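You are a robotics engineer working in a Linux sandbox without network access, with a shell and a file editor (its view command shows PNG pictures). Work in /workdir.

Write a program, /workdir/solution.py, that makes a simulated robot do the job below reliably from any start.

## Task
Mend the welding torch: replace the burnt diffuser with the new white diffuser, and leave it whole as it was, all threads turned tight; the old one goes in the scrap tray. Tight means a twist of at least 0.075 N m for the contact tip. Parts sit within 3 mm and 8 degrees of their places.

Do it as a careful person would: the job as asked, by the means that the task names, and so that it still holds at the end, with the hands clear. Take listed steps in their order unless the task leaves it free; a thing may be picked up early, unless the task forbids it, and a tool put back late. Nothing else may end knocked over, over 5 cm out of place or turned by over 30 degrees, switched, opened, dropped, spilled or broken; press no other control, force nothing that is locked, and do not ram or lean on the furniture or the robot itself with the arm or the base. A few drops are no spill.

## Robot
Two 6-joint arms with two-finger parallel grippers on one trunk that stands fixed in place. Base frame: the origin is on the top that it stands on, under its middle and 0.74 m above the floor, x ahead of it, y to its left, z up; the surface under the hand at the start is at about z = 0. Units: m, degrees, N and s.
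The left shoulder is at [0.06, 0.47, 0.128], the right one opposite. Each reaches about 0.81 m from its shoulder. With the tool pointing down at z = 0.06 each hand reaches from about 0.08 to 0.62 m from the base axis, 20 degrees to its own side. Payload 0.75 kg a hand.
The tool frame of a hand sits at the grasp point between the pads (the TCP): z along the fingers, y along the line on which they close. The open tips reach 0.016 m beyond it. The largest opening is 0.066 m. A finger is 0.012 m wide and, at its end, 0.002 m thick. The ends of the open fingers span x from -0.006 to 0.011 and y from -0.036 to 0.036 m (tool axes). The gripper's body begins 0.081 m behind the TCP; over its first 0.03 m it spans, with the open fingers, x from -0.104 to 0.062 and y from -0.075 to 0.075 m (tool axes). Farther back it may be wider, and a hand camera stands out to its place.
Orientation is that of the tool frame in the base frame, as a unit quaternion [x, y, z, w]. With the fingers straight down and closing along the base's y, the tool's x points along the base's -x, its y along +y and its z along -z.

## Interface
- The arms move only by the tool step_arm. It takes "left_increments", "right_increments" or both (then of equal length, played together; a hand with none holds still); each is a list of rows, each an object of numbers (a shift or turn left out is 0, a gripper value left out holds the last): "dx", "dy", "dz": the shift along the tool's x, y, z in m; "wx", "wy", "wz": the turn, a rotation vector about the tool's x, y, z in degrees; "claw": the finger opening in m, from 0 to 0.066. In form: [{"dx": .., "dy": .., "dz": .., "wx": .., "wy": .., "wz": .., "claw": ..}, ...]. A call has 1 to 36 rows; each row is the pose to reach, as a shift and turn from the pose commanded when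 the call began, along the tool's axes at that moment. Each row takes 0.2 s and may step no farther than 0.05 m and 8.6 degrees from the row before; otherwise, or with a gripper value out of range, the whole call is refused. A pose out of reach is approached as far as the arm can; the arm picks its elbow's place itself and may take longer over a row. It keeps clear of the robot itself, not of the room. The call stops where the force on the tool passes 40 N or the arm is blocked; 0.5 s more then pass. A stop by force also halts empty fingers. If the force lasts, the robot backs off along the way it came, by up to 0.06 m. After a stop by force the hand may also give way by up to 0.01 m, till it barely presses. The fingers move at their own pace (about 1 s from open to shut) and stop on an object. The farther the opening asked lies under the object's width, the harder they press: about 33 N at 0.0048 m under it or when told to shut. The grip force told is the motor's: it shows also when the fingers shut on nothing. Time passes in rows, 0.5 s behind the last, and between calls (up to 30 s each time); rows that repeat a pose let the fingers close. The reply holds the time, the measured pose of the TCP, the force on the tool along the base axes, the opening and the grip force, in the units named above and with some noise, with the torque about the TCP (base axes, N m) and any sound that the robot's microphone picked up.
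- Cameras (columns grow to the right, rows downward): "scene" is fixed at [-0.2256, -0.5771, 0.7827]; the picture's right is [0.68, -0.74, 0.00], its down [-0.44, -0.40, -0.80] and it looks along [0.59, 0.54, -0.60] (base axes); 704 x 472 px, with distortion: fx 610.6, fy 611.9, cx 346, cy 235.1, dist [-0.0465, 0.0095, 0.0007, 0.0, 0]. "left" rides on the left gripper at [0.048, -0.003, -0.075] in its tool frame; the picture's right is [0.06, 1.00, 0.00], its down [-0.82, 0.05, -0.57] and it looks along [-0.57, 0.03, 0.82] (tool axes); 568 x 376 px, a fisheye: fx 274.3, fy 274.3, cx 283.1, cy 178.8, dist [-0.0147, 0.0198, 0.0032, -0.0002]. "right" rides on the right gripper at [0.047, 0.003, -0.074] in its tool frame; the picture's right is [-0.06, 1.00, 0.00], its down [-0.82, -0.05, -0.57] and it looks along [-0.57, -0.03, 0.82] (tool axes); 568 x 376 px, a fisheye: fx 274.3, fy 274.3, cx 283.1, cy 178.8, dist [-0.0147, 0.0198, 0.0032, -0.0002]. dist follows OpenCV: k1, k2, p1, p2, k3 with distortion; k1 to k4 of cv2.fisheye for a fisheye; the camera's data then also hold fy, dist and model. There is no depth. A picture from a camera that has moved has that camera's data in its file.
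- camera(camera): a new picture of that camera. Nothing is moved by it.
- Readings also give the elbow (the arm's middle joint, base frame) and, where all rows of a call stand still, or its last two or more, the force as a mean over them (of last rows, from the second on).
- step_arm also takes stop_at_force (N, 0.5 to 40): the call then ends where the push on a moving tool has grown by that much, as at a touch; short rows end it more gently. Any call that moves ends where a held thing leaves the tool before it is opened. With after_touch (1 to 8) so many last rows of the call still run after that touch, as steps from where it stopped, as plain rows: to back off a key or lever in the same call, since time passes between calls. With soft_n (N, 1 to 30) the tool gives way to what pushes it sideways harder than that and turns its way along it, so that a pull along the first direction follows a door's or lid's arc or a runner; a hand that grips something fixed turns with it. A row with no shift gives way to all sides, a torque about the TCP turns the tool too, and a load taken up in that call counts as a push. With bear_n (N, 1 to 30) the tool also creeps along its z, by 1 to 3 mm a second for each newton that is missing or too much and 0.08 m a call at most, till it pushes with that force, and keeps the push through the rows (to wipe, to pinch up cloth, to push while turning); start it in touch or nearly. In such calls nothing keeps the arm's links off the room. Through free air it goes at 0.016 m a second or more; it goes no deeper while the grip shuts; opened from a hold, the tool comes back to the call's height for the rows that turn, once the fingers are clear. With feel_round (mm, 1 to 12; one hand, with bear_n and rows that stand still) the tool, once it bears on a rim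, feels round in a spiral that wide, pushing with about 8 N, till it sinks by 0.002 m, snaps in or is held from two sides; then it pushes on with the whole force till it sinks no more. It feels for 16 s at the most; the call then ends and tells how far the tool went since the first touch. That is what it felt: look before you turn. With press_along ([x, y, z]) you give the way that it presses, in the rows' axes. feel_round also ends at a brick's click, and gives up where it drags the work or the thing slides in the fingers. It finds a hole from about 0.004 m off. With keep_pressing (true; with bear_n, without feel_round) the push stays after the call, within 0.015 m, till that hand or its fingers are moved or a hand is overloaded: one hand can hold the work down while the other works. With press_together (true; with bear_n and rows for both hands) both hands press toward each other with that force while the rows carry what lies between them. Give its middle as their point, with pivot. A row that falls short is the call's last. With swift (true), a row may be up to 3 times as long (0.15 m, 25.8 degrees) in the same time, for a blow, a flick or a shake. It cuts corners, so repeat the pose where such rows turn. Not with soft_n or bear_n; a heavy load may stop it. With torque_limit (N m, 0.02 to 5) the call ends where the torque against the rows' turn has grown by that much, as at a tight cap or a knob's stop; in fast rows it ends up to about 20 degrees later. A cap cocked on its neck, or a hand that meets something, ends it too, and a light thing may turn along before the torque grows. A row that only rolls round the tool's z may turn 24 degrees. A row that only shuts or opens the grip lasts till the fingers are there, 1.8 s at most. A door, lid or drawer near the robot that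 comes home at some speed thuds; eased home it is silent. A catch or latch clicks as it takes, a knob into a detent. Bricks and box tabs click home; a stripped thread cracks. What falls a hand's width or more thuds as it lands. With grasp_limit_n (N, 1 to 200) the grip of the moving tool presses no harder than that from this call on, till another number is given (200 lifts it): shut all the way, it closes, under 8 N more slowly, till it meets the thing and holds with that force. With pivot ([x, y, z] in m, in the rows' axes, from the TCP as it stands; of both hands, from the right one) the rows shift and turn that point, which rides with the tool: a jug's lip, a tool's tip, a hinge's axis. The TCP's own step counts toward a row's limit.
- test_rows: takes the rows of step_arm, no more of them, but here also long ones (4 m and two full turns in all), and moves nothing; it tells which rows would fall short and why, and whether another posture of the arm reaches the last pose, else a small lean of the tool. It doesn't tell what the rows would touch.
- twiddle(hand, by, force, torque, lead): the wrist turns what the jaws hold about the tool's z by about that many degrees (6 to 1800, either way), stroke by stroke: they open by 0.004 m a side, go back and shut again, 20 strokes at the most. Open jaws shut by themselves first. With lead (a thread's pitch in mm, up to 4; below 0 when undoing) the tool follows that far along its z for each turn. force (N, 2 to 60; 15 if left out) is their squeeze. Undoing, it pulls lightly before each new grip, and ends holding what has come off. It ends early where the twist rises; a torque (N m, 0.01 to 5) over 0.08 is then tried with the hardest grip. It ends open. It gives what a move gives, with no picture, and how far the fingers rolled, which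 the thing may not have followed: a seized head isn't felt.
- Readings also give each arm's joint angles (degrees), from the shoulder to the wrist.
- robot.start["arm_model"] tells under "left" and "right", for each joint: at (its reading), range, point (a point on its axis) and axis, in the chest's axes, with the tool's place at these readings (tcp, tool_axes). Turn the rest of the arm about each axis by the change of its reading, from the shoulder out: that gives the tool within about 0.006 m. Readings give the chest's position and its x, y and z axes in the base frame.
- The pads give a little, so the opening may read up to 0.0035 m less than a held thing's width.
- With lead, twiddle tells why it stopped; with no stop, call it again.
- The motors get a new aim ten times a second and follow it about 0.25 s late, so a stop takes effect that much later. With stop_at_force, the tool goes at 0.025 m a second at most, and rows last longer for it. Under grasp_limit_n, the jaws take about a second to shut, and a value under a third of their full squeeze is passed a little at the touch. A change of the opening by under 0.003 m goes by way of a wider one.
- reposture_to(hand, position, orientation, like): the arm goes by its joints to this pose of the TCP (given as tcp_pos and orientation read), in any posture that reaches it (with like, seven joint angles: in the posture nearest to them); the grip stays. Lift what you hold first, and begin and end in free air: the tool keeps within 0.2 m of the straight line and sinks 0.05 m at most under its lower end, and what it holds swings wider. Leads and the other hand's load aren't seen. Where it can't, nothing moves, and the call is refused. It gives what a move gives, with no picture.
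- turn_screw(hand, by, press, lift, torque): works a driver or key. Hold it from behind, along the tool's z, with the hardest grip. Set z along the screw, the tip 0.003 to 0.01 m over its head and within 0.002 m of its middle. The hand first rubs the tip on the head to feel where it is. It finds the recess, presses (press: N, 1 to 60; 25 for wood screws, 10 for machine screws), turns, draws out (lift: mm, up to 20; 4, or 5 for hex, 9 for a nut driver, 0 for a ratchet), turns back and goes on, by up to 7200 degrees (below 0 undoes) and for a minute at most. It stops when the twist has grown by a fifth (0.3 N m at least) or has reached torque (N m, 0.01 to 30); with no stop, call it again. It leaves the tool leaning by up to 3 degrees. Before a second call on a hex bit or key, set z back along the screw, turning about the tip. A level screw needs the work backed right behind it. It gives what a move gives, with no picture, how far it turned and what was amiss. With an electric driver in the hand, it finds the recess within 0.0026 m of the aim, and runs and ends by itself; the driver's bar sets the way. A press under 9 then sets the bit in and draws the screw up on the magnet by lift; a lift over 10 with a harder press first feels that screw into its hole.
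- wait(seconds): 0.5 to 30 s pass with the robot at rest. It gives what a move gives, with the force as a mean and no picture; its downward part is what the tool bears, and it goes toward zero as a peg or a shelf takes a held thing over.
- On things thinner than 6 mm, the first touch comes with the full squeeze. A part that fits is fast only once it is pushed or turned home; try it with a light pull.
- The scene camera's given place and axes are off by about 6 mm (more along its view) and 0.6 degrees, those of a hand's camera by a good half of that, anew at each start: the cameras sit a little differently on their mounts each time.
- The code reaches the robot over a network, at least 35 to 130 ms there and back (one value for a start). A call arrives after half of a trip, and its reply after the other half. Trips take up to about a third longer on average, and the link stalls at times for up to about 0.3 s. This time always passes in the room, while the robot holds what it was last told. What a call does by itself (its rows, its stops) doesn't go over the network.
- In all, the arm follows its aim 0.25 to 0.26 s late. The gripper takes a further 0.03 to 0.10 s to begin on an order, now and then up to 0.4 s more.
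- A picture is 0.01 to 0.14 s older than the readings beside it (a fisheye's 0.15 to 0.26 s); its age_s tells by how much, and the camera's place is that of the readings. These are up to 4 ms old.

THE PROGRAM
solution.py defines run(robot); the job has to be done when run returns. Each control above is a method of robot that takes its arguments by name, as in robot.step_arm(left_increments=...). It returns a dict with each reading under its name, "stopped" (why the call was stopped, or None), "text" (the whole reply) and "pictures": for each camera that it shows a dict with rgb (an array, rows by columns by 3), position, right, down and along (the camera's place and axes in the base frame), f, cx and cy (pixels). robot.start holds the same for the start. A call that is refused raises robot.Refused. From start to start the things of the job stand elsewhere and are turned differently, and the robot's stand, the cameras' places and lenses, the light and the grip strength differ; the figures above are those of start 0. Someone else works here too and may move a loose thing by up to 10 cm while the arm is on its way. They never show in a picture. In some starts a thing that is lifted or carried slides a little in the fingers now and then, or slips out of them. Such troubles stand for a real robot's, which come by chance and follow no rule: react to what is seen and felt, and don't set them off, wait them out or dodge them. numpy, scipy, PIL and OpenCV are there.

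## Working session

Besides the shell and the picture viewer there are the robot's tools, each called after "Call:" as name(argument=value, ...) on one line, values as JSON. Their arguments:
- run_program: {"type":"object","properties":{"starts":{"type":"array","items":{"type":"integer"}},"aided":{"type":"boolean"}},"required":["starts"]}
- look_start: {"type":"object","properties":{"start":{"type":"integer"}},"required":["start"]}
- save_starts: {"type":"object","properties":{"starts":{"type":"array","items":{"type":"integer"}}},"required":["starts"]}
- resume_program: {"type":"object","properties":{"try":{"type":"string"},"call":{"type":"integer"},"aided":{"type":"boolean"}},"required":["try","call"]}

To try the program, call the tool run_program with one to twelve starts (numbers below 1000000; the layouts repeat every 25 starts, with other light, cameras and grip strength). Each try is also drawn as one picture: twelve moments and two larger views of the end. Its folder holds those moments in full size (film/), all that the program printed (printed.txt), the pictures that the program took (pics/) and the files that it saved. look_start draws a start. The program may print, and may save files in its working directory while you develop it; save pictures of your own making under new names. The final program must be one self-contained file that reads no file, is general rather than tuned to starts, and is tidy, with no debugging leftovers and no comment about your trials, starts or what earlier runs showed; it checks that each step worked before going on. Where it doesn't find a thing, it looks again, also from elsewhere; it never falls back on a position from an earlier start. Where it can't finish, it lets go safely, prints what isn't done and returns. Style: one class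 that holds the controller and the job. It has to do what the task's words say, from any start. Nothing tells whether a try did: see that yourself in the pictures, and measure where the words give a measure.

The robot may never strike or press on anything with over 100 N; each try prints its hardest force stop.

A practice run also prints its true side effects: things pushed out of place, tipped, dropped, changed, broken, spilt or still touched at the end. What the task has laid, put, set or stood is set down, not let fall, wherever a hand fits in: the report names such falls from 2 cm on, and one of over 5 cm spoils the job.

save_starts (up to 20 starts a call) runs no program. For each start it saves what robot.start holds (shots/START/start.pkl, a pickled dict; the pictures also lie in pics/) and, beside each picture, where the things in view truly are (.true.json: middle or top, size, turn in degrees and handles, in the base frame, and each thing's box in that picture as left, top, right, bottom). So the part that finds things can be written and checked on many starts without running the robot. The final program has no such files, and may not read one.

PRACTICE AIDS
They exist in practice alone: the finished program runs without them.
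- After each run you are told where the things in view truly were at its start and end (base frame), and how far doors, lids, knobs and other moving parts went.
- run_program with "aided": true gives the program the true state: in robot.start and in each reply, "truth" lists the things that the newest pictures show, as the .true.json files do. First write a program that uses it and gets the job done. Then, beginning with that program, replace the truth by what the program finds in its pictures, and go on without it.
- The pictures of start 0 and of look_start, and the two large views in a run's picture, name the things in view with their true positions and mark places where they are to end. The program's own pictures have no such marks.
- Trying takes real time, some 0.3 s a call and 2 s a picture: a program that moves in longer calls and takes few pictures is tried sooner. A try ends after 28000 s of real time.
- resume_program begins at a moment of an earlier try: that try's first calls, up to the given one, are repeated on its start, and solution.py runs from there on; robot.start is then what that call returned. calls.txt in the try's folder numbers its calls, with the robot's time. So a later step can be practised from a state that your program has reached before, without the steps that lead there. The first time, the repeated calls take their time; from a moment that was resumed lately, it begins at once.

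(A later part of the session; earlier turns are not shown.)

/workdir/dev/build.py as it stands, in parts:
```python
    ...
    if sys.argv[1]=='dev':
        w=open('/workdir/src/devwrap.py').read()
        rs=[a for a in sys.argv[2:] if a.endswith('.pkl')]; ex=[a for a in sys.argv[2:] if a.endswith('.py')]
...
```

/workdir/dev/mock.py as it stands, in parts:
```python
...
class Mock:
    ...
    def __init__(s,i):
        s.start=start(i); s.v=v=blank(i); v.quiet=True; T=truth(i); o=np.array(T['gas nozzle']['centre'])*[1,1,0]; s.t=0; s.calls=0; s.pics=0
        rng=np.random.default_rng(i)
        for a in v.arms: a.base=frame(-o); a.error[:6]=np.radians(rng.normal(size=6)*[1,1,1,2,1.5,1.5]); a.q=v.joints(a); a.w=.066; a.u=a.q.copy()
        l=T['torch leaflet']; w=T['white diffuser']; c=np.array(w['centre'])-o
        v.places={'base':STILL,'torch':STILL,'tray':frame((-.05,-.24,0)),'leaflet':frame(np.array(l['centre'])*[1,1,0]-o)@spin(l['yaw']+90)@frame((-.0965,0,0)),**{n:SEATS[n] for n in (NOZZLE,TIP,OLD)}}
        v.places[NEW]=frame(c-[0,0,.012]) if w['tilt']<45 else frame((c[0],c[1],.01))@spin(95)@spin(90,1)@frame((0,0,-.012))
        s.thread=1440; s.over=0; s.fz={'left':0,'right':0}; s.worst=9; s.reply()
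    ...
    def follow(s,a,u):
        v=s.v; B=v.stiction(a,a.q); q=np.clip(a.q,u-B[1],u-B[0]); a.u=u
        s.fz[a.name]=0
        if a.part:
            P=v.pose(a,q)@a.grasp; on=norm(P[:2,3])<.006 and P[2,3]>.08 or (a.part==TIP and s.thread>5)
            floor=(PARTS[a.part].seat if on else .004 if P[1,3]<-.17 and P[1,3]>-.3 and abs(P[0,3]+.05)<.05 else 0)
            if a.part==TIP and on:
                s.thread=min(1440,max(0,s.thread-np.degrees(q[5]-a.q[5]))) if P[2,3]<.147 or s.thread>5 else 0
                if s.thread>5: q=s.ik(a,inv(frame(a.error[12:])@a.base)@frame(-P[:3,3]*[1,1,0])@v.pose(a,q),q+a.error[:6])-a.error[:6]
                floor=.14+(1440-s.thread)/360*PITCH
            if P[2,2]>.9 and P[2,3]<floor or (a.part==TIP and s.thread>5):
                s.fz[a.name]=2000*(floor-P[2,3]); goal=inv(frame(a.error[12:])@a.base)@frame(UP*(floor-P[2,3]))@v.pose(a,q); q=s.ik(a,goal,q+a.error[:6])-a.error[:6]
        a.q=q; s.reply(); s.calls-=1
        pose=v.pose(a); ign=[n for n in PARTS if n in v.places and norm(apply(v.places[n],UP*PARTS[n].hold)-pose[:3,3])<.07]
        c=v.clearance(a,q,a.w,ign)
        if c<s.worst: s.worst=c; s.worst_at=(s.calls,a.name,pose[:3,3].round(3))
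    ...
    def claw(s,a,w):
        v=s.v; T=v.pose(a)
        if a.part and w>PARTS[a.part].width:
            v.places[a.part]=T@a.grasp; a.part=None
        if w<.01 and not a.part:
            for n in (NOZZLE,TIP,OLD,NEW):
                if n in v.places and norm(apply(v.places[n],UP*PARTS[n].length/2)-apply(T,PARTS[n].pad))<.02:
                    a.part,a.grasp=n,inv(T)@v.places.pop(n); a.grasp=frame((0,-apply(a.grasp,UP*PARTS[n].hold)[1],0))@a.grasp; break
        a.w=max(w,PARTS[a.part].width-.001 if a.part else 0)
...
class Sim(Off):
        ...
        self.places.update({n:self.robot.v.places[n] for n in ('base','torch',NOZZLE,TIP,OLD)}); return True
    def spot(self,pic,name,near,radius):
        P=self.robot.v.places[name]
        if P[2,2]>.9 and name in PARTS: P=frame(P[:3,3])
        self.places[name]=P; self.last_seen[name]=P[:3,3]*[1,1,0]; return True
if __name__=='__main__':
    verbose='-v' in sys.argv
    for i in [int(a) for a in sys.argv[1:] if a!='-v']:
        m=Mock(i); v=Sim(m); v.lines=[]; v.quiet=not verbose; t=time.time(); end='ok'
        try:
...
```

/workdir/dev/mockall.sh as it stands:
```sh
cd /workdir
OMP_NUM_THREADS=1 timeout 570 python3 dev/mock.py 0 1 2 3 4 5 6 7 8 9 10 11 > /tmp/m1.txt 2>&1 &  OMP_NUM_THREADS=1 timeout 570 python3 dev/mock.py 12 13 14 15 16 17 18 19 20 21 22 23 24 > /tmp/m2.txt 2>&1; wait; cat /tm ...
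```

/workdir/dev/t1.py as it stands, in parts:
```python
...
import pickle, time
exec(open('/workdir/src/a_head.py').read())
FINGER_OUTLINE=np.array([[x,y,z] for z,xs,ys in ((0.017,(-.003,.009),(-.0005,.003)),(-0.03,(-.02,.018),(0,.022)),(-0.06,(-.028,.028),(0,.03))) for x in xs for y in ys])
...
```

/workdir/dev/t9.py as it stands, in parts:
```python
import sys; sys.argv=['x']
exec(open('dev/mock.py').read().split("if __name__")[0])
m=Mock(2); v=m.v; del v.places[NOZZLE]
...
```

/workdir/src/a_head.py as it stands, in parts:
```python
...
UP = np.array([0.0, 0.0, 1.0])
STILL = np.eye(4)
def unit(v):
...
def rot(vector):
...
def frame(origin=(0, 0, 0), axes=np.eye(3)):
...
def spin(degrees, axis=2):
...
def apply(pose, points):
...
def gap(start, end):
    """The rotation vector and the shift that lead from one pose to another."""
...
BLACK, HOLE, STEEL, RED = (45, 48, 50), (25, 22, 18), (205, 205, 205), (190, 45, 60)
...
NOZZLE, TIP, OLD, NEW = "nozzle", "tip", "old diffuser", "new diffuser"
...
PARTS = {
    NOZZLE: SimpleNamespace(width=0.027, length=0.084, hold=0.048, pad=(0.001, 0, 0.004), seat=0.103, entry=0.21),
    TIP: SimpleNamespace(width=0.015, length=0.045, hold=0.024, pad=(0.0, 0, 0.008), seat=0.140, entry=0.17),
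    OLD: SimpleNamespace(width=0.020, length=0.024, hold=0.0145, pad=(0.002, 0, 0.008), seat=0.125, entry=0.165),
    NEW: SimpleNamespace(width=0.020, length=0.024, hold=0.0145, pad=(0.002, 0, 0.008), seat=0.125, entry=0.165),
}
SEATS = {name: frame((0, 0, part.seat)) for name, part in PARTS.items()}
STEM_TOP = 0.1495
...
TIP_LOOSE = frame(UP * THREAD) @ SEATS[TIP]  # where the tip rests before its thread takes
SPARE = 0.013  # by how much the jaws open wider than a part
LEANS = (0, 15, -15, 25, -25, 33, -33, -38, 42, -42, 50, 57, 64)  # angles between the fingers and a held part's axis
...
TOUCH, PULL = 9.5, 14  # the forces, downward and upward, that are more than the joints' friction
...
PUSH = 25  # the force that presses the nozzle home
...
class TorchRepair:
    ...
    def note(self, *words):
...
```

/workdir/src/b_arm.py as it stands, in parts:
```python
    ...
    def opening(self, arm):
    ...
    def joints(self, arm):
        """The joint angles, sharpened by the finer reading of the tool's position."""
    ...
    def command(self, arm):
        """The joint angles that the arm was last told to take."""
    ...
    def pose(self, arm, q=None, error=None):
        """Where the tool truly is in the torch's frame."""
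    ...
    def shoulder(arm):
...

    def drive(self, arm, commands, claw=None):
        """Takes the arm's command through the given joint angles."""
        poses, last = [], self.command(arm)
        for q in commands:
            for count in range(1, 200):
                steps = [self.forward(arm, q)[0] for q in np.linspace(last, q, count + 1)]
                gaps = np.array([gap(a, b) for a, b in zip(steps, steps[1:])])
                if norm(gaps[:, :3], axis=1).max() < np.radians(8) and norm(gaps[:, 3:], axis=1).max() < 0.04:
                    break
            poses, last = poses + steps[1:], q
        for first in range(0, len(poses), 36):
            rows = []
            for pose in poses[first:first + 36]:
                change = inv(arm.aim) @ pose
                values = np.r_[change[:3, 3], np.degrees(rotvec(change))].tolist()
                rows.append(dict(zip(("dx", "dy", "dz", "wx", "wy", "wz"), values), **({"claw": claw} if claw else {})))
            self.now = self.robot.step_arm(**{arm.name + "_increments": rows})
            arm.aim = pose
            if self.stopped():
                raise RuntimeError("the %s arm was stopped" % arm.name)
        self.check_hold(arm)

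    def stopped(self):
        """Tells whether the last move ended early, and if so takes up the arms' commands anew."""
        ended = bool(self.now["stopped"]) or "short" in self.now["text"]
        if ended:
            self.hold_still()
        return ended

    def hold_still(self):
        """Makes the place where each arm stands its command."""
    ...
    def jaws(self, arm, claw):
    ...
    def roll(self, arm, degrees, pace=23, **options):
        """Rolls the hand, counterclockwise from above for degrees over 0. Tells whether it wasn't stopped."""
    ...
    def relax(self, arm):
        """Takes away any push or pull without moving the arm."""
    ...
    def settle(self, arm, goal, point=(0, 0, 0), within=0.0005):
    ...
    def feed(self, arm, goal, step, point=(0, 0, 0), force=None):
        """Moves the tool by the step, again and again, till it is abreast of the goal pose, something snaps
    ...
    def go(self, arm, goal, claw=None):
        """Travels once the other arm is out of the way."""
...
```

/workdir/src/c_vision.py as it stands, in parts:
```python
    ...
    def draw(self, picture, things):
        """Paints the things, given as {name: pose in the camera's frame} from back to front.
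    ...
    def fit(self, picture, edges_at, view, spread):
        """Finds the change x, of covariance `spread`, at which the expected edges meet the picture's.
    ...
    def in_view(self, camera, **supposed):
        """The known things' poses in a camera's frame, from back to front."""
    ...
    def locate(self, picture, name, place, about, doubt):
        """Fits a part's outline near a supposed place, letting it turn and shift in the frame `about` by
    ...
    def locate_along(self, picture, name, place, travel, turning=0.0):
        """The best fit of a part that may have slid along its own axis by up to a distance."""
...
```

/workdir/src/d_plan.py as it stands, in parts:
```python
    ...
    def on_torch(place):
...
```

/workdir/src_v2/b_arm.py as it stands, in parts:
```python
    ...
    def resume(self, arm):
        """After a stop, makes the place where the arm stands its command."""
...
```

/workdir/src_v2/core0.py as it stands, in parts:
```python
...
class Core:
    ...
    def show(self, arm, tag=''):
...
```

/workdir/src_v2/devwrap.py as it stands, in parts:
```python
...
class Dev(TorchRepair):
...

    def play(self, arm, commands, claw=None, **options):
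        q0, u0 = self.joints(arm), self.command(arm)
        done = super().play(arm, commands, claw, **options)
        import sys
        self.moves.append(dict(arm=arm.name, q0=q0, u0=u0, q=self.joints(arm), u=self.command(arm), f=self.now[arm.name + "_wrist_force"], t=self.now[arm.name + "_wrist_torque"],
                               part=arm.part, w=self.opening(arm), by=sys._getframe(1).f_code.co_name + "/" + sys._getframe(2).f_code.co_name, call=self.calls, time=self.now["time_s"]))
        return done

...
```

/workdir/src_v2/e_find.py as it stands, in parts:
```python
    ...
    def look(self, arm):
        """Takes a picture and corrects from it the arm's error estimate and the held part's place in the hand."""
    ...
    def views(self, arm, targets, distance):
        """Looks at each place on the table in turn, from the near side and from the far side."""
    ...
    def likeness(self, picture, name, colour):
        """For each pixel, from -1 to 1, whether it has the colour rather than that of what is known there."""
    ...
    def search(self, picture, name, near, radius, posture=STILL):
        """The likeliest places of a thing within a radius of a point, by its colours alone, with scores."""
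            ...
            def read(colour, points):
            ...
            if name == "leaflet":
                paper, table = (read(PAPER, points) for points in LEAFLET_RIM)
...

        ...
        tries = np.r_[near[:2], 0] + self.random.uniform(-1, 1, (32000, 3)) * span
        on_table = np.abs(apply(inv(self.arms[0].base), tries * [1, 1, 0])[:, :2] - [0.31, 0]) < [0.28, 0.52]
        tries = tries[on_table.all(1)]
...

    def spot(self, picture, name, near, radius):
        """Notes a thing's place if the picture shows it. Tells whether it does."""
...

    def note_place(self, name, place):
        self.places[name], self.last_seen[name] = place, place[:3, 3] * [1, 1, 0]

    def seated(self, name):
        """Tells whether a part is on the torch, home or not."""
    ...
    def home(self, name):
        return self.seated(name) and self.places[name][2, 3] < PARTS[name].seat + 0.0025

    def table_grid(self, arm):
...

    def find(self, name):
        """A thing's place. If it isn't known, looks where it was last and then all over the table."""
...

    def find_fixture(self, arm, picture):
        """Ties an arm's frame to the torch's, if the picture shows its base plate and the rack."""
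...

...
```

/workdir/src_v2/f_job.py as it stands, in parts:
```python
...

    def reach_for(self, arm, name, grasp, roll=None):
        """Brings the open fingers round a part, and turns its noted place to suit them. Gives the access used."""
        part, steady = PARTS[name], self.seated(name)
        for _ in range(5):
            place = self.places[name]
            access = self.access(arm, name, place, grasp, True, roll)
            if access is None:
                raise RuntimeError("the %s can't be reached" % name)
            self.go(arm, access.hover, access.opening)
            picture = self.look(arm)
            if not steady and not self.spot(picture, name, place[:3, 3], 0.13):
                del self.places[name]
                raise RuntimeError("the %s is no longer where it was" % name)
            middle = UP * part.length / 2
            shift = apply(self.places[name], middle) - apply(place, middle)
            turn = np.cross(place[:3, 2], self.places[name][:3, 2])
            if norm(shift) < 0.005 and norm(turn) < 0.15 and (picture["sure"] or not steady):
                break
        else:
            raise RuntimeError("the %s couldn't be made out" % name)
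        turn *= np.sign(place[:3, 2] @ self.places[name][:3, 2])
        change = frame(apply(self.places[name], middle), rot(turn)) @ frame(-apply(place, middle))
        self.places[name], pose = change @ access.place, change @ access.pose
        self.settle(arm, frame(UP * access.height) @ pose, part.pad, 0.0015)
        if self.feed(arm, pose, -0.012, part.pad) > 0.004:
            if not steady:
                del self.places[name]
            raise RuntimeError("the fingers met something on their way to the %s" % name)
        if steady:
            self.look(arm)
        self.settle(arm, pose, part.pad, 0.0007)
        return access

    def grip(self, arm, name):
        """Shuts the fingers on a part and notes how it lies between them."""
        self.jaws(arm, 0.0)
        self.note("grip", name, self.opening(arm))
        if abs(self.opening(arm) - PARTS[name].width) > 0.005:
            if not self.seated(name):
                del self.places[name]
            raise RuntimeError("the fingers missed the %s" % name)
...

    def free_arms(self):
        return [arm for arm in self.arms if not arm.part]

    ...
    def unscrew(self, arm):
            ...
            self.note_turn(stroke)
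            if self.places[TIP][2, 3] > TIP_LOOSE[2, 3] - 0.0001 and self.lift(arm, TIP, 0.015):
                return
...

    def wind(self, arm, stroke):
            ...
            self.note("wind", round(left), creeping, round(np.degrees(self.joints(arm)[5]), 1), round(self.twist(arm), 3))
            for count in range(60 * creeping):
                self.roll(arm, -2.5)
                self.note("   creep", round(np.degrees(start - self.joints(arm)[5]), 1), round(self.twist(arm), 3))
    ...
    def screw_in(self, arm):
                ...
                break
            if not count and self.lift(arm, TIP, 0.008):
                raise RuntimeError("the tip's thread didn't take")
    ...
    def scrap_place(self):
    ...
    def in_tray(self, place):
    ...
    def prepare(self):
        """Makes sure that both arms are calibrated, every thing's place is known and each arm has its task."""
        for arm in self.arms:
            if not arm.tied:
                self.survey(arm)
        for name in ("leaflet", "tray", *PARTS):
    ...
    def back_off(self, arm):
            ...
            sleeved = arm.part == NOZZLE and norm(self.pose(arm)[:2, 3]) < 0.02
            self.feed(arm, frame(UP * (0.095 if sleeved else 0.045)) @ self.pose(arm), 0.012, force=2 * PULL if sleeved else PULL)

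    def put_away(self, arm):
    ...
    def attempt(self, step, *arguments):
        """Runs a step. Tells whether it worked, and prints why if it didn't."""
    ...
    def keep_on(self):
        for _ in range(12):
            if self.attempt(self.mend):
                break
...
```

```bash
cd /workdir && python3 - <<'E'
def sub(path, pairs):
    s=open(path).read()
    for a,b in pairs:
        assert s.count(a)==1,(path,s.count(a),a[:60])
        s=s.replace(a,b)
    open(path,'w').write(s)
def between(path,a,b,new):
    s=open(path).read(); i=s.index(a); j=s.index(b,i) if b else len(s)
    open(path,'w').write(s[:i]+new+s[j:])

between('src/e_find.py','    def spot(','    def note_place(','''    def make_out(self, picture, name, near, radius):
        """The place near a point at which a picture best shows a thing, and how well, from 0 to 1."""
        if name == "leaflet":
            return self.search(picture, name, near, radius)[0][::-1]
        expected = [self.places[name]] if name in self.places else []
        if name == "tray":
            place = self.search(picture, name, near, radius)[0][1]
            return max((self.locate(picture, name, guess, guess, (0, 0, 0.1, 0.008, 0.008, 0))
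                        for guess in expected + [place, place @ spin(90)]), key=lambda fit: fit[1])
        part, fits = PARTS[name], [(None, 0)]
        middle = frame(UP * part.length / 2)
        lying = frame(UP * part.width / 2) @ spin(90, 1) @ spin(90) @ inv(middle)
        guesses = [place for posture in ((lying,) if name == TIP else (STILL, lying))
                   for score, place in self.search(picture, name, near, radius, posture)[:4] if score > 0.2]
        if name in (NOZZLE, TIP):
            guesses += [place @ middle @ spin(180, 1) @ inv(middle) for place in guesses if place[2, 2] < 0.5]
        for place in guesses + [place for place in expected if not self.on_torch(place)]:
            doubt = (0.005, 0.005, 0.25 * (place[2, 2] < 0.5), 0.0025, 0.0025, 0.0015)
            fits.append(self.locate(picture, name, place, frame((place @ middle)[:3, 3]), doubt))
        if norm(near[:2]) < 0.025 and name in self.handled:
            fits.append(self.locate_along(picture, name, SEATS[name], STEM_TOP - part.seat, 0.3 * (name == TIP)))
        return max(((place, share + 0.12 * any(share and norm(gap(place @ middle, at @ middle)[3:]) < 0.012 for at in expected))
                    for place, share in fits), key=lambda fit: fit[1])

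    def spot(self, picture, name, near, radius):
        """Notes a thing's place if the picture shows it, and forgets it if not. Tells whether it shows."""
        place, score = self.make_out(picture, name, near, radius)
        self.places.pop(name, None)
        if score > SEEN:
            self.note_place(name, place)
            self.note("spotted", name, round(score, 2), (place[:3, 3] * 1e3).round(1), place[:3, 2].round(2))
        return score > SEEN

''')
between('src/e_find.py','    def find(','    def find_fixture(','''    def tour(self, name):
        """Gives pictures, and the points that they aim at, of where a thing was last and then of all the table."""
        targets = [(self.last_seen[name], 2)] if name in self.last_seen else []
        for target, count in targets + [(target, 1) for target in self.table_grid(self.arms[0])]:
            for arm in sorted(self.arms, key=lambda arm: norm(target - self.shoulder(arm)) + 0.3 * bool(arm.part))[:count]:
                for picture in self.views(arm, [target], 0.33):
                    yield picture, target

    def find(self, name):
        """A thing's place. If it isn't known, looks for it till a picture shows it plainly or all are taken."""
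        if name not in self.places:
            best = None, SEEN
            for picture, target in self.tour(name):
                best = max(best, self.make_out(picture, name, target, 0.25), key=lambda fit: fit[1])
                self.note("tour", name, round(best[1], 2), None if best[0] is None else (best[0][:3, 3] * 1e3).round(1))
                if best[1] > (PLAIN if name in PARTS else SEEN):
                    break
            if best[0] is None:
                raise RuntimeError("the %s was not found" % name)
            self.note_place(name, best[0])
        return self.places[name]

    def check_tray(self, arm):
        """Sees from above where the tray stands now."""
        target = self.last_seen["tray"]
        if not any(self.spot(picture, "tray", target, 0.13) for picture in self.views(arm, [target], 0.33)):
            self.find("tray")

    def tray_in_place(self, picture):
        """Tells whether a picture is red just where the tray should show."""
        numbers, drawn = self.draw(picture, self.in_view(picture["camera"]))
        expected = np.array([d.name == "tray" for d in drawn])[numbers] & ~picture["hidden"]
        red = self.likeness(picture, "tray", RED) > 0
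        self.note("tray overlap", round((expected & red).sum() / (1 + (expected | red).sum()), 2))
        return (expected & red).sum() >= 0.65 * (expected | red).sum()

''')
sub('src/e_find.py',[("PARTS[name].seat + 0.0025","PARTS[name].seat + 0.003"),
 ("- [0.31, 0]) < [0.28, 0.52]","- [0.31, 0]) < [0.28, 0.64]")])
sub('src/a_head.py',[("SPARE = 0.013 ","SEEN, PLAIN = 0.6, 0.75  # the shares of a thing's outline that must be found to take it as seen, and as plainly seen\nSPARE = 0.013 ")])

between('src/f_job.py','    def reach_for(','    def free_arms(','''    def reach_for(self, arm, name, grasp, roll=None):
        """Brings the open fingers round a part, and turns its noted place to suit them. Gives the access used."""
        part, steady = PARTS[name], self.seated(name)
        for _ in range(5):
            place = self.places[name]
            access = self.access(arm, name, place, grasp, True, roll)
            if access is None:
                raise RuntimeError("the %s can't be reached" % name)
            self.go(arm, access.hover, access.opening)
            picture = self.look(arm)
            if not steady and not self.spot(picture, name, place[:3, 3], 0.13):
                raise RuntimeError("the %s is no longer where it was" % name)
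            middle = UP * part.length / 2
            shift = apply(self.places[name], middle) - apply(place, middle)
            along = place[:3, 2] @ self.places[name][:3, 2]
            along = abs(along) if name in (OLD, NEW) else along
            if norm(shift) < 0.005 and along > 0.988 and (picture["sure"] or not steady):
                break
        else:
            raise RuntimeError("the %s couldn't be made out" % name)
        axis = self.places[name][:3, 2]
        turn = np.cross(place[:3, 2], axis * np.sign(place[:3, 2] @ axis)) * UP
        change = frame(apply(self.places[name], middle), rot(turn)) @ frame(-apply(place, middle))
        self.places[name], pose = change @ access.place, change @ access.pose
        self.settle(arm, frame(access.away) @ pose, part.pad, 0.0015)
        arm.way_out = unit(access.away)
        if self.feed(arm, pose, -0.012 * arm.way_out, part.pad) > 0.004:
            if not steady:
                del self.places[name]
            raise RuntimeError("the fingers met something on their way to the %s" % name)
        if steady:
            self.look(arm)
        self.settle(arm, pose, part.pad, 0.0007)
        return access

    def grip(self, arm, name):
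        """Shuts the fingers on a part and notes how it lies between them."""
        self.jaws(arm, 0.0)
        self.note("grip", name, self.opening(arm))
        if abs(self.opening(arm) - PARTS[name].width) > 0.005:
            self.handled.add(name)
            self.last_seen[name] = self.places.pop(name)[:3, 3] * [1, 1, 0]
            raise RuntimeError("the fingers missed the %s" % name)
        grasp = inv(self.pose(arm)) @ self.places[name]
        arm.grasp = frame((0, -apply(grasp, UP * PARTS[name].hold)[1], 0)) @ grasp

    def lift(self, arm, name, away):
        """Draws a gripped part from its place by a shift. Tells whether it came."""
        arm.part, place = name, self.places.pop(name)
        self.handled.add(name)
        goal = frame(away) @ (place @ inv(arm.grasp) if self.on_torch(place) else self.pose(arm))
        step, force = (0.004, PULL) if name == TIP and self.on_torch(place) else (0.01, 2 * PULL)
        if self.feed(arm, goal, step * unit(away), arm.grasp[:3, 3], force) < 0.003:
            return True
        arm.part, self.places[name] = None, place
        self.relax(arm)
        return False

    def pick(self, arm, name, grasp):
        access = self.reach_for(arm, name, grasp)
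        self.grip(arm, name)
        if not self.lift(arm, name, access.away):
            raise RuntimeError("the %s doesn't come off" % name)

    def hover(self, arm, goal, roll=None):
        """Takes the held part to over its place. Gives the access to it."""
        name = arm.part
        for _ in range(4):
            grasp, access = arm.grasp, self.access(arm, name, goal, arm.grasp, False, roll)
            if access is None:
                raise RuntimeError("the %s can't be brought to its place" % name)
            self.go(arm, access.hover)
            picture = self.look(arm)
            if self.in_tray(goal) and not self.tray_in_place(picture):
                self.check_tray(arm)
                goal = self.scrap_place()
            elif grasp is arm.grasp and norm(self.joints(arm) - access.hover) < 0.2:
                return access
        raise RuntimeError("the %s couldn't be lined up with its place" % name)

    def insert(self, arm, goal, roll=None):
        """Lowers the held part onto the table, or onto or into the torch, till it rests there. Gives that place."""
        def at(height, offset=(0, 0)):
            return access.place @ frame((*offset, height - seat)) @ inv(arm.grasp)

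        def lower(height, step, offset=(0, 0), force=None):
            return height + self.feed(arm, at(height, offset), -step * UP, arm.grasp[:3, 3], force)

        def draw_back(offset):
            self.feed(arm, at(STEM_TOP + 0.005, offset), 0.005 * UP, arm.grasp[:3, 3])

        name, seat, access = arm.part, goal[2, 3], self.hover(arm, goal, roll)
        beside = (0, 0.005 * (name == TIP))
        self.settle(arm, at(seat + access.away[2], beside), arm.grasp[:3, 3], 0.0015)
        if not self.on_torch(goal):
            if lower(seat + 0.006, 0.012) < seat + 0.008:
                lower(seat - 0.008, 0.003)
            return access.place
        if name == TIP:  # a touch beside the thread's mouth tells how far the tip stands out of the fingers
            lower(STEM_TOP + 0.012, 0.01, beside)
            rim = lower(STEM_TOP - 0.007, 0.004, beside)
            self.note("rim", round((rim - STEM_TOP) * 1e3, 1))
            if rim < STEM_TOP - 0.0055:
                raise RuntimeError("the tip missed the torch")
            arm.grasp = arm.grasp @ frame(UP * (STEM_TOP - rim))
            draw_back(beside)
        elif lower(STEM_TOP + 0.005, 0.01) > STEM_TOP + 0.009:
            raise RuntimeError("the %s met something over the torch" % name)
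        for offset in 0.0015 * np.array([(0, 0), (0, 0), (1, 0), (-1, 0), (0, 1), (0, -1), (2, 0), (-2, 0)]):
            self.look(arm)
            self.settle(arm, at(STEM_TOP + 0.004, offset), arm.grasp[:3, 3], 0.0004)
            if lower(seat - 0.006, 0.003, offset) < STEM_TOP - (0.0025 if name == TIP else 0.012):
                break
            draw_back(offset)
        else:
            raise RuntimeError("the %s doesn't go on" % name)
        if name == NOZZLE and "snap" not in self.now["text"]:
            lower(seat - 0.015, 0.004, force=PUSH)
        return access.place

    def let_go(self, arm, name):
        """Opens the fingers from a part that rests in its place and draws them away."""
        self.relax(arm)
        arm.part = None
        self.jaws(arm, PARTS[name].width + SPARE)
        self.feed(arm, frame(UP * (PARTS[name].length - PARTS[name].hold + 0.024)) @ self.pose(arm), 0.015 * UP)

    def put(self, arm, goal):
        """Sets the held part down and sees where it then is."""
        name, scrapping = arm.part, self.in_tray(goal)
        if scrapping:
            self.check_tray(arm)
        place = self.insert(arm, self.scrap_place() if scrapping else goal)
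        self.note_place(name, place)
        self.let_go(arm, name)
        if not self.spot(self.look(arm), name, place[:3, 3], 0.08):
            self.find(name)
        if scrapping:
            self.check_tray(arm)

''')
sub('src/f_job.py',[("self.lift(arm, TIP, 0.015)","self.lift(arm, TIP, 0.015 * UP)"),("self.lift(arm, TIP, 0.008)","self.lift(arm, TIP, 0.008 * UP)"),
("self.roll(arm, -2.5)","self.roll(arm, -2)"),("for count in range(60 * creeping):","for count in range(75 * creeping):"),
("""            self.feed(arm, frame(UP * (0.095 if sleeved else 0.045)) @ self.pose(arm), 0.012, force=2 * PULL if sleeved else PULL)
""","""            goal = frame(arm.way_out * (0.095 if sleeved else 0.045)) @ self.pose(arm)
            self.feed(arm, goal, 0.012 * arm.way_out, force=2 * PULL * sleeved)
"""),
("""        for arm in self.arms:
            self.resume(arm)
        self.keep_on()""","""        self.hold_still()
        self.keep_on()"""),
("for _ in range(12):\n            if self.attempt(self.mend)","for _ in range(15):\n            if self.attempt(self.mend)"),
])
s=open('src/devwrap.py').read()
s=s.replace('''    def play(self, arm, commands, claw=None, **options):
        q0, u0 = self.joints(arm), self.command(arm)
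        done = super().play(arm, commands, claw, **options)''','''    def drive(self, arm, commands, claw=None):
        q0, u0 = self.joints(arm), self.command(arm)
        done = super().drive(arm, commands, claw)''')
open('src/devwrap.py','w').write(s)
s=open('dev/mock.py').read()
s=s.replace("@spin(95)@spin(90,1)@frame((0,0,-.012))","@spin(-80)@spin(90,1)@spin(90)@frame((0,0,-.012))")
s=s.replace("""    def spot(self,pic,name,near,radius):
        P=self.robot.v.places[name]
        if P[2,2]>.9 and name in PARTS: P=frame(P[:3,3])
        self.places[name]=P; self.last_seen[name]=P[:3,3]*[1,1,0]; return True
""","""    def tray_in_place(self,pic): return True
    def make_out(self,pic,name,near,radius):
        P=self.robot.v.places[name]
        if P[2,2]>.9 and name in PARTS and name!=TIP: P=frame(P[:3,3])
        return P,.9
""")
open('dev/mock.py','w').write(s)
E
sed -n '/def screw_in/,/def scrap_place/p' src/f_job.py; OMP_NUM_THREADS=1 python3 dev/mock.py 2 4 | cut -c1-300
```

```text
    def screw_in(self, arm):
        """Starts the tip in its thread and turns it in till it is tight.

        The first stroke is a short one, so that the last begins well before the tip binds."""
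        square = self.grasp_for(TIP, 0)
        if not arm.part and not self.seated(TIP) and not self.bring(TIP, TIP_LOOSE):
            raise RuntimeError("the tip can't be brought back to the torch")
        if arm.part and norm(gap(arm.grasp, square) * [0.04, 0.04, 0, 1, 1, 0.7]) > 0.003:
            self.put(arm, TIP_LOOSE)
        if arm.part:
            self.note_place(TIP, self.insert(arm, TIP_LOOSE, roll=135))
            arm.part = None
        else:
            self.reach_for(arm, TIP, square, roll=135)
            self.grip(arm, TIP)
        for count in range(12):
            if self.wind(arm, 240 if count else 120):
                break
            if not count and self.lift(arm, TIP, 0.008 * UP):
                raise RuntimeError("the tip's thread didn't take")
            self.regrip(arm, -1)
        else:
            raise RuntimeError("the tip doesn't get tight")
        if self.places[TIP][2, 3] > SEATS[TIP][2, 3] + 0.002:
            raise RuntimeError("the tip binds before it is home")
        self.tight = True
        self.let_go(arm, TIP)

    # ---- The job ----

    def scrap_place(self):
2                                                ~~~~~^^
  File "<string>", line 1442, in run
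  File "<string>", line 1451, in keep_on
  File "<string>", line 1433, in attempt
  File "<string>", line 1424, in put_away
  File "<string>", line 1433, in attempt
  File "<string>", line 1189, in put
  File "<string>", line 1167, in insert
  File "<string>", line 420, in settle
  File "<string>", line 411, in steer
  File "<string>", line 345, in drive
  File "/workdir/dev/mock.py", line 55, in step_arm
    s.follow(a,s.ik(a,P,a.u)); s.t+=.2
               ~~~~^^^^^^^^^
  File "/workdir/dev/mock.py", line 28, in ik
    assert norm(g)<1e-3 and (q>a.limits[:,0]).all() and (q<a.limits[:,1]).all(),('short',np.degrees(q))
           ^^^^^^^^^^^^^^^^^^^^^^^^^^^^^^^^^^^^^^^^^^^^^^^^^^^^^^^^^^^^^^^^^^^^
AssertionError: ('short', array([  50.1574,    6.8322,   87.3822,    7.5174,   80.3701, -175.3741]))
 the tip isn't tightened; the nozzle isn't back on sim 791s calls 614 pics 42 cpu 30 worst 0.44 [0.045 0.04  0.061] | new l 57 6.02;noz l 0 0.05;old r 42 1.15;new r 42 1.05;trouble the tip missed the torch
4 odule>
    with contextlib.redirect_stdout(sys.stdout if verbose else io.StringIO()): v.run()
                                                                               ~~~~~^^
  File "<string>", line 1442, in run
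  File "<string>", line 1449, in keep_on
  File "<string>", line 1433, in attempt
  File "<string>", line 1419, in back_off
  File "<string>", line 432, in feed
  File "<string>", line 411, in steer
  File "<string>", line 345, in drive
  File "/workdir/dev/mock.py", line 55, in step_arm
    s.follow(a,s.ik(a,P,a.u)); s.t+=.2
               ~~~~^^^^^^^^^
  File "/workdir/dev/mock.py", line 28, in ik
    assert norm(g)<1e-3 and (q>a.limits[:,0]).all() and (q<a.limits[:,1]).all(),('short',np.degrees(q))
           ^^^^^^^^^^^^^^^^^^^^^^^^^^^^^^^^^^^^^^^^^^^^^^^^^^^^^^^^^^^^^^^^^^^^
AssertionError: ('short', array([ 76.4314,  37.2352,  60.9307, -35.885 , 126.1444, 138.7448]))
 the new diffuser isn't on; the tip isn't tightened; the nozzle isn't back on; the old diffuser isn't in the tray sim 70s calls 35 pics 8 cpu 10 worst 1.00  | new l 57 3.05;trouble the new diffuser can't be brought to its place;trouble there is no place to set the new diffuser down
```

```bash
cd /workdir && python3 - <<'E'
s=open('dev/mock.py').read()
s=s.replace("""            P=v.pose(a,q)@a.grasp; on=norm(P[:2,3])<.006 and P[2,3]>.08 or (a.part==TIP and s.thread>5)
""","""            P=v.pose(a,q)@a.grasp; on=norm(P[:2,3])<(.0025 if a.part==TIP else .006) and P[2,3]>.08 or (a.part==TIP and s.thread>5)
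""").replace("""            if a.part==TIP and on:
""","""            if a.part==TIP and not on and norm(P[:2,3])<.009 and P[2,3]>.1: floor=STEM_TOP
            if a.part==TIP and on:
""")
open('dev/mock.py','w').write(s)
E
OMP_NUM_THREADS=1 python3 dev/mock.py -v 4 2>&1 | grep -v "settle" | cut -c1-170 | head -40
```

```text
3 travel right 0 0 0.85 1.0 [  9. -33. 114.   0.  99.   9.]
4 travel left 0 0 0.85 1.0 [ -9. -33. 114.  -0.  99. -10.]
5 travel left 0 0 0.85 1.0 [ 63.  19.  42.   0. 118.  63.]
6 spotted leaflet 0.9 [130.7  34.7   0. ] [0. 0. 1.]
6 spotted tray 0.9 [ -50. -240.    0.] [0. 0. 1.]
6 spotted new diffuser 0.9 [-10.1  74.8  10. ] [ 0.17 -0.98  0.  ]
6 travel left 0 0 0.85 1.0 [ 52.  15.  60.  -1. 106.  51.]
7 travel left 0 0 0.85 1.0 [  45.   27.   41.   -1.  113. -136.]
8 travel left 0 0 0.85 1.0 [ -9. -33. 112.  -1. 102. -10.]
9 travel right 0 0 0.85 1.0 [-74.  16.  56.   2.  89. -73.]
10 travel right 0 0 0.85 1.0 [-67.  36.  34.   1.  91. -70.]
11 travel right 0 0 0.85 1.0 [-59.  19.  67.  -3.  65. 118.]
12 carry new diffuser left 57 3.05 [-110.   20.    0.]
12 travel right 0 0 0.85 1.0 [ 10. -33. 115.  -0.  99.   7.]
13 travel left 0 0 0.85 1.0 [ 36.   9. 120.  44.  35. 100.]
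14 spotted new diffuser 0.9 [-10.1  74.8  10. ] [ 0.17 -0.98  0.  ]
15    feed [-12.   12.1  22.9] [ 0.1 -0.4] None
16    feed [-12.   12.1  10.8] [ 0.  -0.4] None
17    feed [-10.8  10.9  -0.1] [ 0.  -0.3] None
18 grip new diffuser 0.019
19    feed [10.   9.9 25.1] [ 0.1 -0.2] None
20    feed [10.   9.9 15.2] [-0.1 -0.5] None
21    feed [10.   9.9  5.3] [ 0.  -0.2] None
22    feed [5.3 5.3 0. ] [ 0.  -0.1] None
22 travel left 0 4 0.85 1.0 [ 76.  47.  67. -32. 116. 146.]
Trouble: the new diffuser can't be brought to its place
23 trouble the new diffuser can't be brought to its place
26    feed [12. 12. 33.] [ 0.  -0.3] None
27    feed [12. 12. 21.] [ 0.1 -0.1] None
28    feed [12. 12.  9.] [ 0.1 -0.1] None
29    feed [ 9.  9. -0.] [ 0.  -0.1] None
Trouble: there is no place to set the new diffuser down
30 trouble there is no place to set the new diffuser down
33    feed [12. 12. 33.] [ 0.1 -0.1] None
34    feed [12. 12. 21.] [ 0.1 -0.2] None
35    feed [12. 12.  9.] [ 0.1 -0.2] None
4 odule>
    with contextlib.redirect_stdout(sys.stdout if verbose else io.StringIO()): v.run()
                                                                               ~~~~~^^
  File "<string>", line 1442, in run
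```

```bash
cd /workdir && python3 - <<'E'
s=open('dev/mock.py').read()
s=s.replace("""                    a.part,a.grasp=n,""","""                    if v.places[n][2,2]<.5: v.places[n]=s.ctl.places[n].copy()
                    a.part,a.grasp=n,""").replace("v=Sim(m); v.lines=[]","v=m.ctl=Sim(m); v.lines=[]")
open('dev/mock.py','w').write(s)
E
bash dev/mockall.sh
```

```text
0 ok  sim 517s calls 334 pics 31 cpu 27 worst 0.73 [ 0.049 -0.039  0.052] | new l 15 2.46;noz l 0 0.01;old r 42 1.14;new r 42 1.03
1 ok  sim 458s calls 293 pics 28 cpu 10 worst 1.07  | noz l 0 0.03;old r 15 0.31;new r 15 0.79
2 ok  sim 539s calls 345 pics 31 cpu 27 worst 0.44 [0.045 0.04  0.061] | new l 57 6.02;noz l 0 0.05;old r 42 1.15;new r 42 1.05
3 ok  sim 469s calls 300 pics 28 cpu 12 worst 1.17  | noz l 15 0.26;old r 25 0.68;new r -33 1.1
4 ok  sim 536s calls 352 pics 31 cpu 17 worst 0.97 [-0.112  0.013  0.021] | new l 57 3.05;noz l 0 0.01;old r 33 0.95;new r 33 0.63
5 ok  sim 501s calls 332 pics 31 cpu 13 worst 1.39  | noz r 15 0.26;old l 42 0.78;new l 25 0.63;old r 0 0.03
6 ok  sim 506s calls 335 pics 31 cpu 10 worst 1.29  | new l 0 0.0;noz l 0 0.0;old r 25 0.69;new r 25 0.45
7 ok  sim 491s calls 312 pics 28 cpu 12 worst 1.30  | noz l 15 0.26;old l 42 0.96;new l 0 0.02
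8 ok  sim 507s calls 328 pics 31 cpu 18 worst 1.16  | new l 0 1.01;noz l 0 0.01;old r 15 0.35;new r 15 0.26
9 ok  sim 462s calls 298 pics 28 cpu 12 worst 1.33  | noz l 15 0.26;old r 0 0.02;new r 33 0.67
10 ok  sim 486s calls 319 pics 31 cpu 20 worst 0.91 [0.041 0.11  0.137] | new l 0 0.01;noz l 0 0.01;old r 15 0.31;new r 42 1.63
11 ok  sim 466s calls 296 pics 28 cpu 10 worst 1.25  | noz l 0 0.01;old r 15 0.39;new r 15 0.28
12 ok  sim 524s calls 349 pics 31 cpu 12 worst 1.17  | new l -15 0.45;noz l 0 0.02;old r 33 0.94;new r 33 0.6
13 ok  sim 465s calls 299 pics 28 cpu 13 worst 1.18  | noz l 15 0.26;old r 0 0.01;new r 15 0.43
14 ok  sim 490s calls 320 pics 28 cpu 21 worst 0.87 [-0.013 -0.101  0.04 ] | noz l 0 0.06;old r 25 0.74;new r 25 1.54
15 ok  sim 459s calls 296 pics 28 cpu 9 worst 1.37  | noz l 0 0.01;old r 15 0.36;new r 25 0.43
16 ok  sim 499s calls 317 pics 28 cpu 11 worst 0.84 [-0.05  -0.234  0.025] | noz l 15 0.26;old l 50 1.94;new l 0 0.04
17 ok  sim 481s calls 312 pics 31 cpu 11 worst 1.35  | new l 0 0.03;noz l 0 0.03;old r 33 0.96;new r 33 0.58
18 ok  sim 501s calls 330 pics 31 cpu 35 worst 1.43  | new l -25 2.01;noz l 15 0.26;old r 0 0.06;new r 15 0.28
19 ok  sim 510s calls 336 pics 31 cpu 19 worst 1.40  | new l 15 1.05;noz l 15 0.25;old r 25 0.69;new r 25 0.43
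20 ok  sim 514s calls 341 pics 31 cpu 12 worst 1.63  | new l 0 0.01;noz l 0 0.01;old r 15 0.3;new r 15 0.26
21 ok  sim 511s calls 337 pics 31 cpu 11 worst 1.38  | new l 0 0.04;noz l 0 0.04;old r 25 0.71;new r 25 0.44
22 ok  sim 485s calls 315 pics 31 cpu 33 worst 1.15  | new l 15 1.84;noz l 0 0.01;old r 33 0.96;new r 33 0.58
23 ok  sim 513s calls 339 pics 31 cpu 12 worst 1.13  | new l 0 0.29;noz l 0 0.05;old r 25 0.71;new r 25 0.43
24 ok  sim 496s calls 325 pics 31 cpu 12 worst 1.40  | new l 0 0.02;noz l 15 0.26;old r 25 0.69;new r 25 0.45
```

```bash
cd /workdir && ls && wc -l src/*.py
```

```text
dev
pics
runs
shots
solution.py
src
src_v1
src_v2
start0
v
   206 src/a_head.py
   290 src/b_arm.py
   229 src/c_vision.py
   201 src/core0.py
    70 src/core1.py
   113 src/d_plan.py
   100 src/devwrap.py
   215 src/e_find.py
   399 src/f_job.py
     4 src/z_tail.py
  1827 total
```

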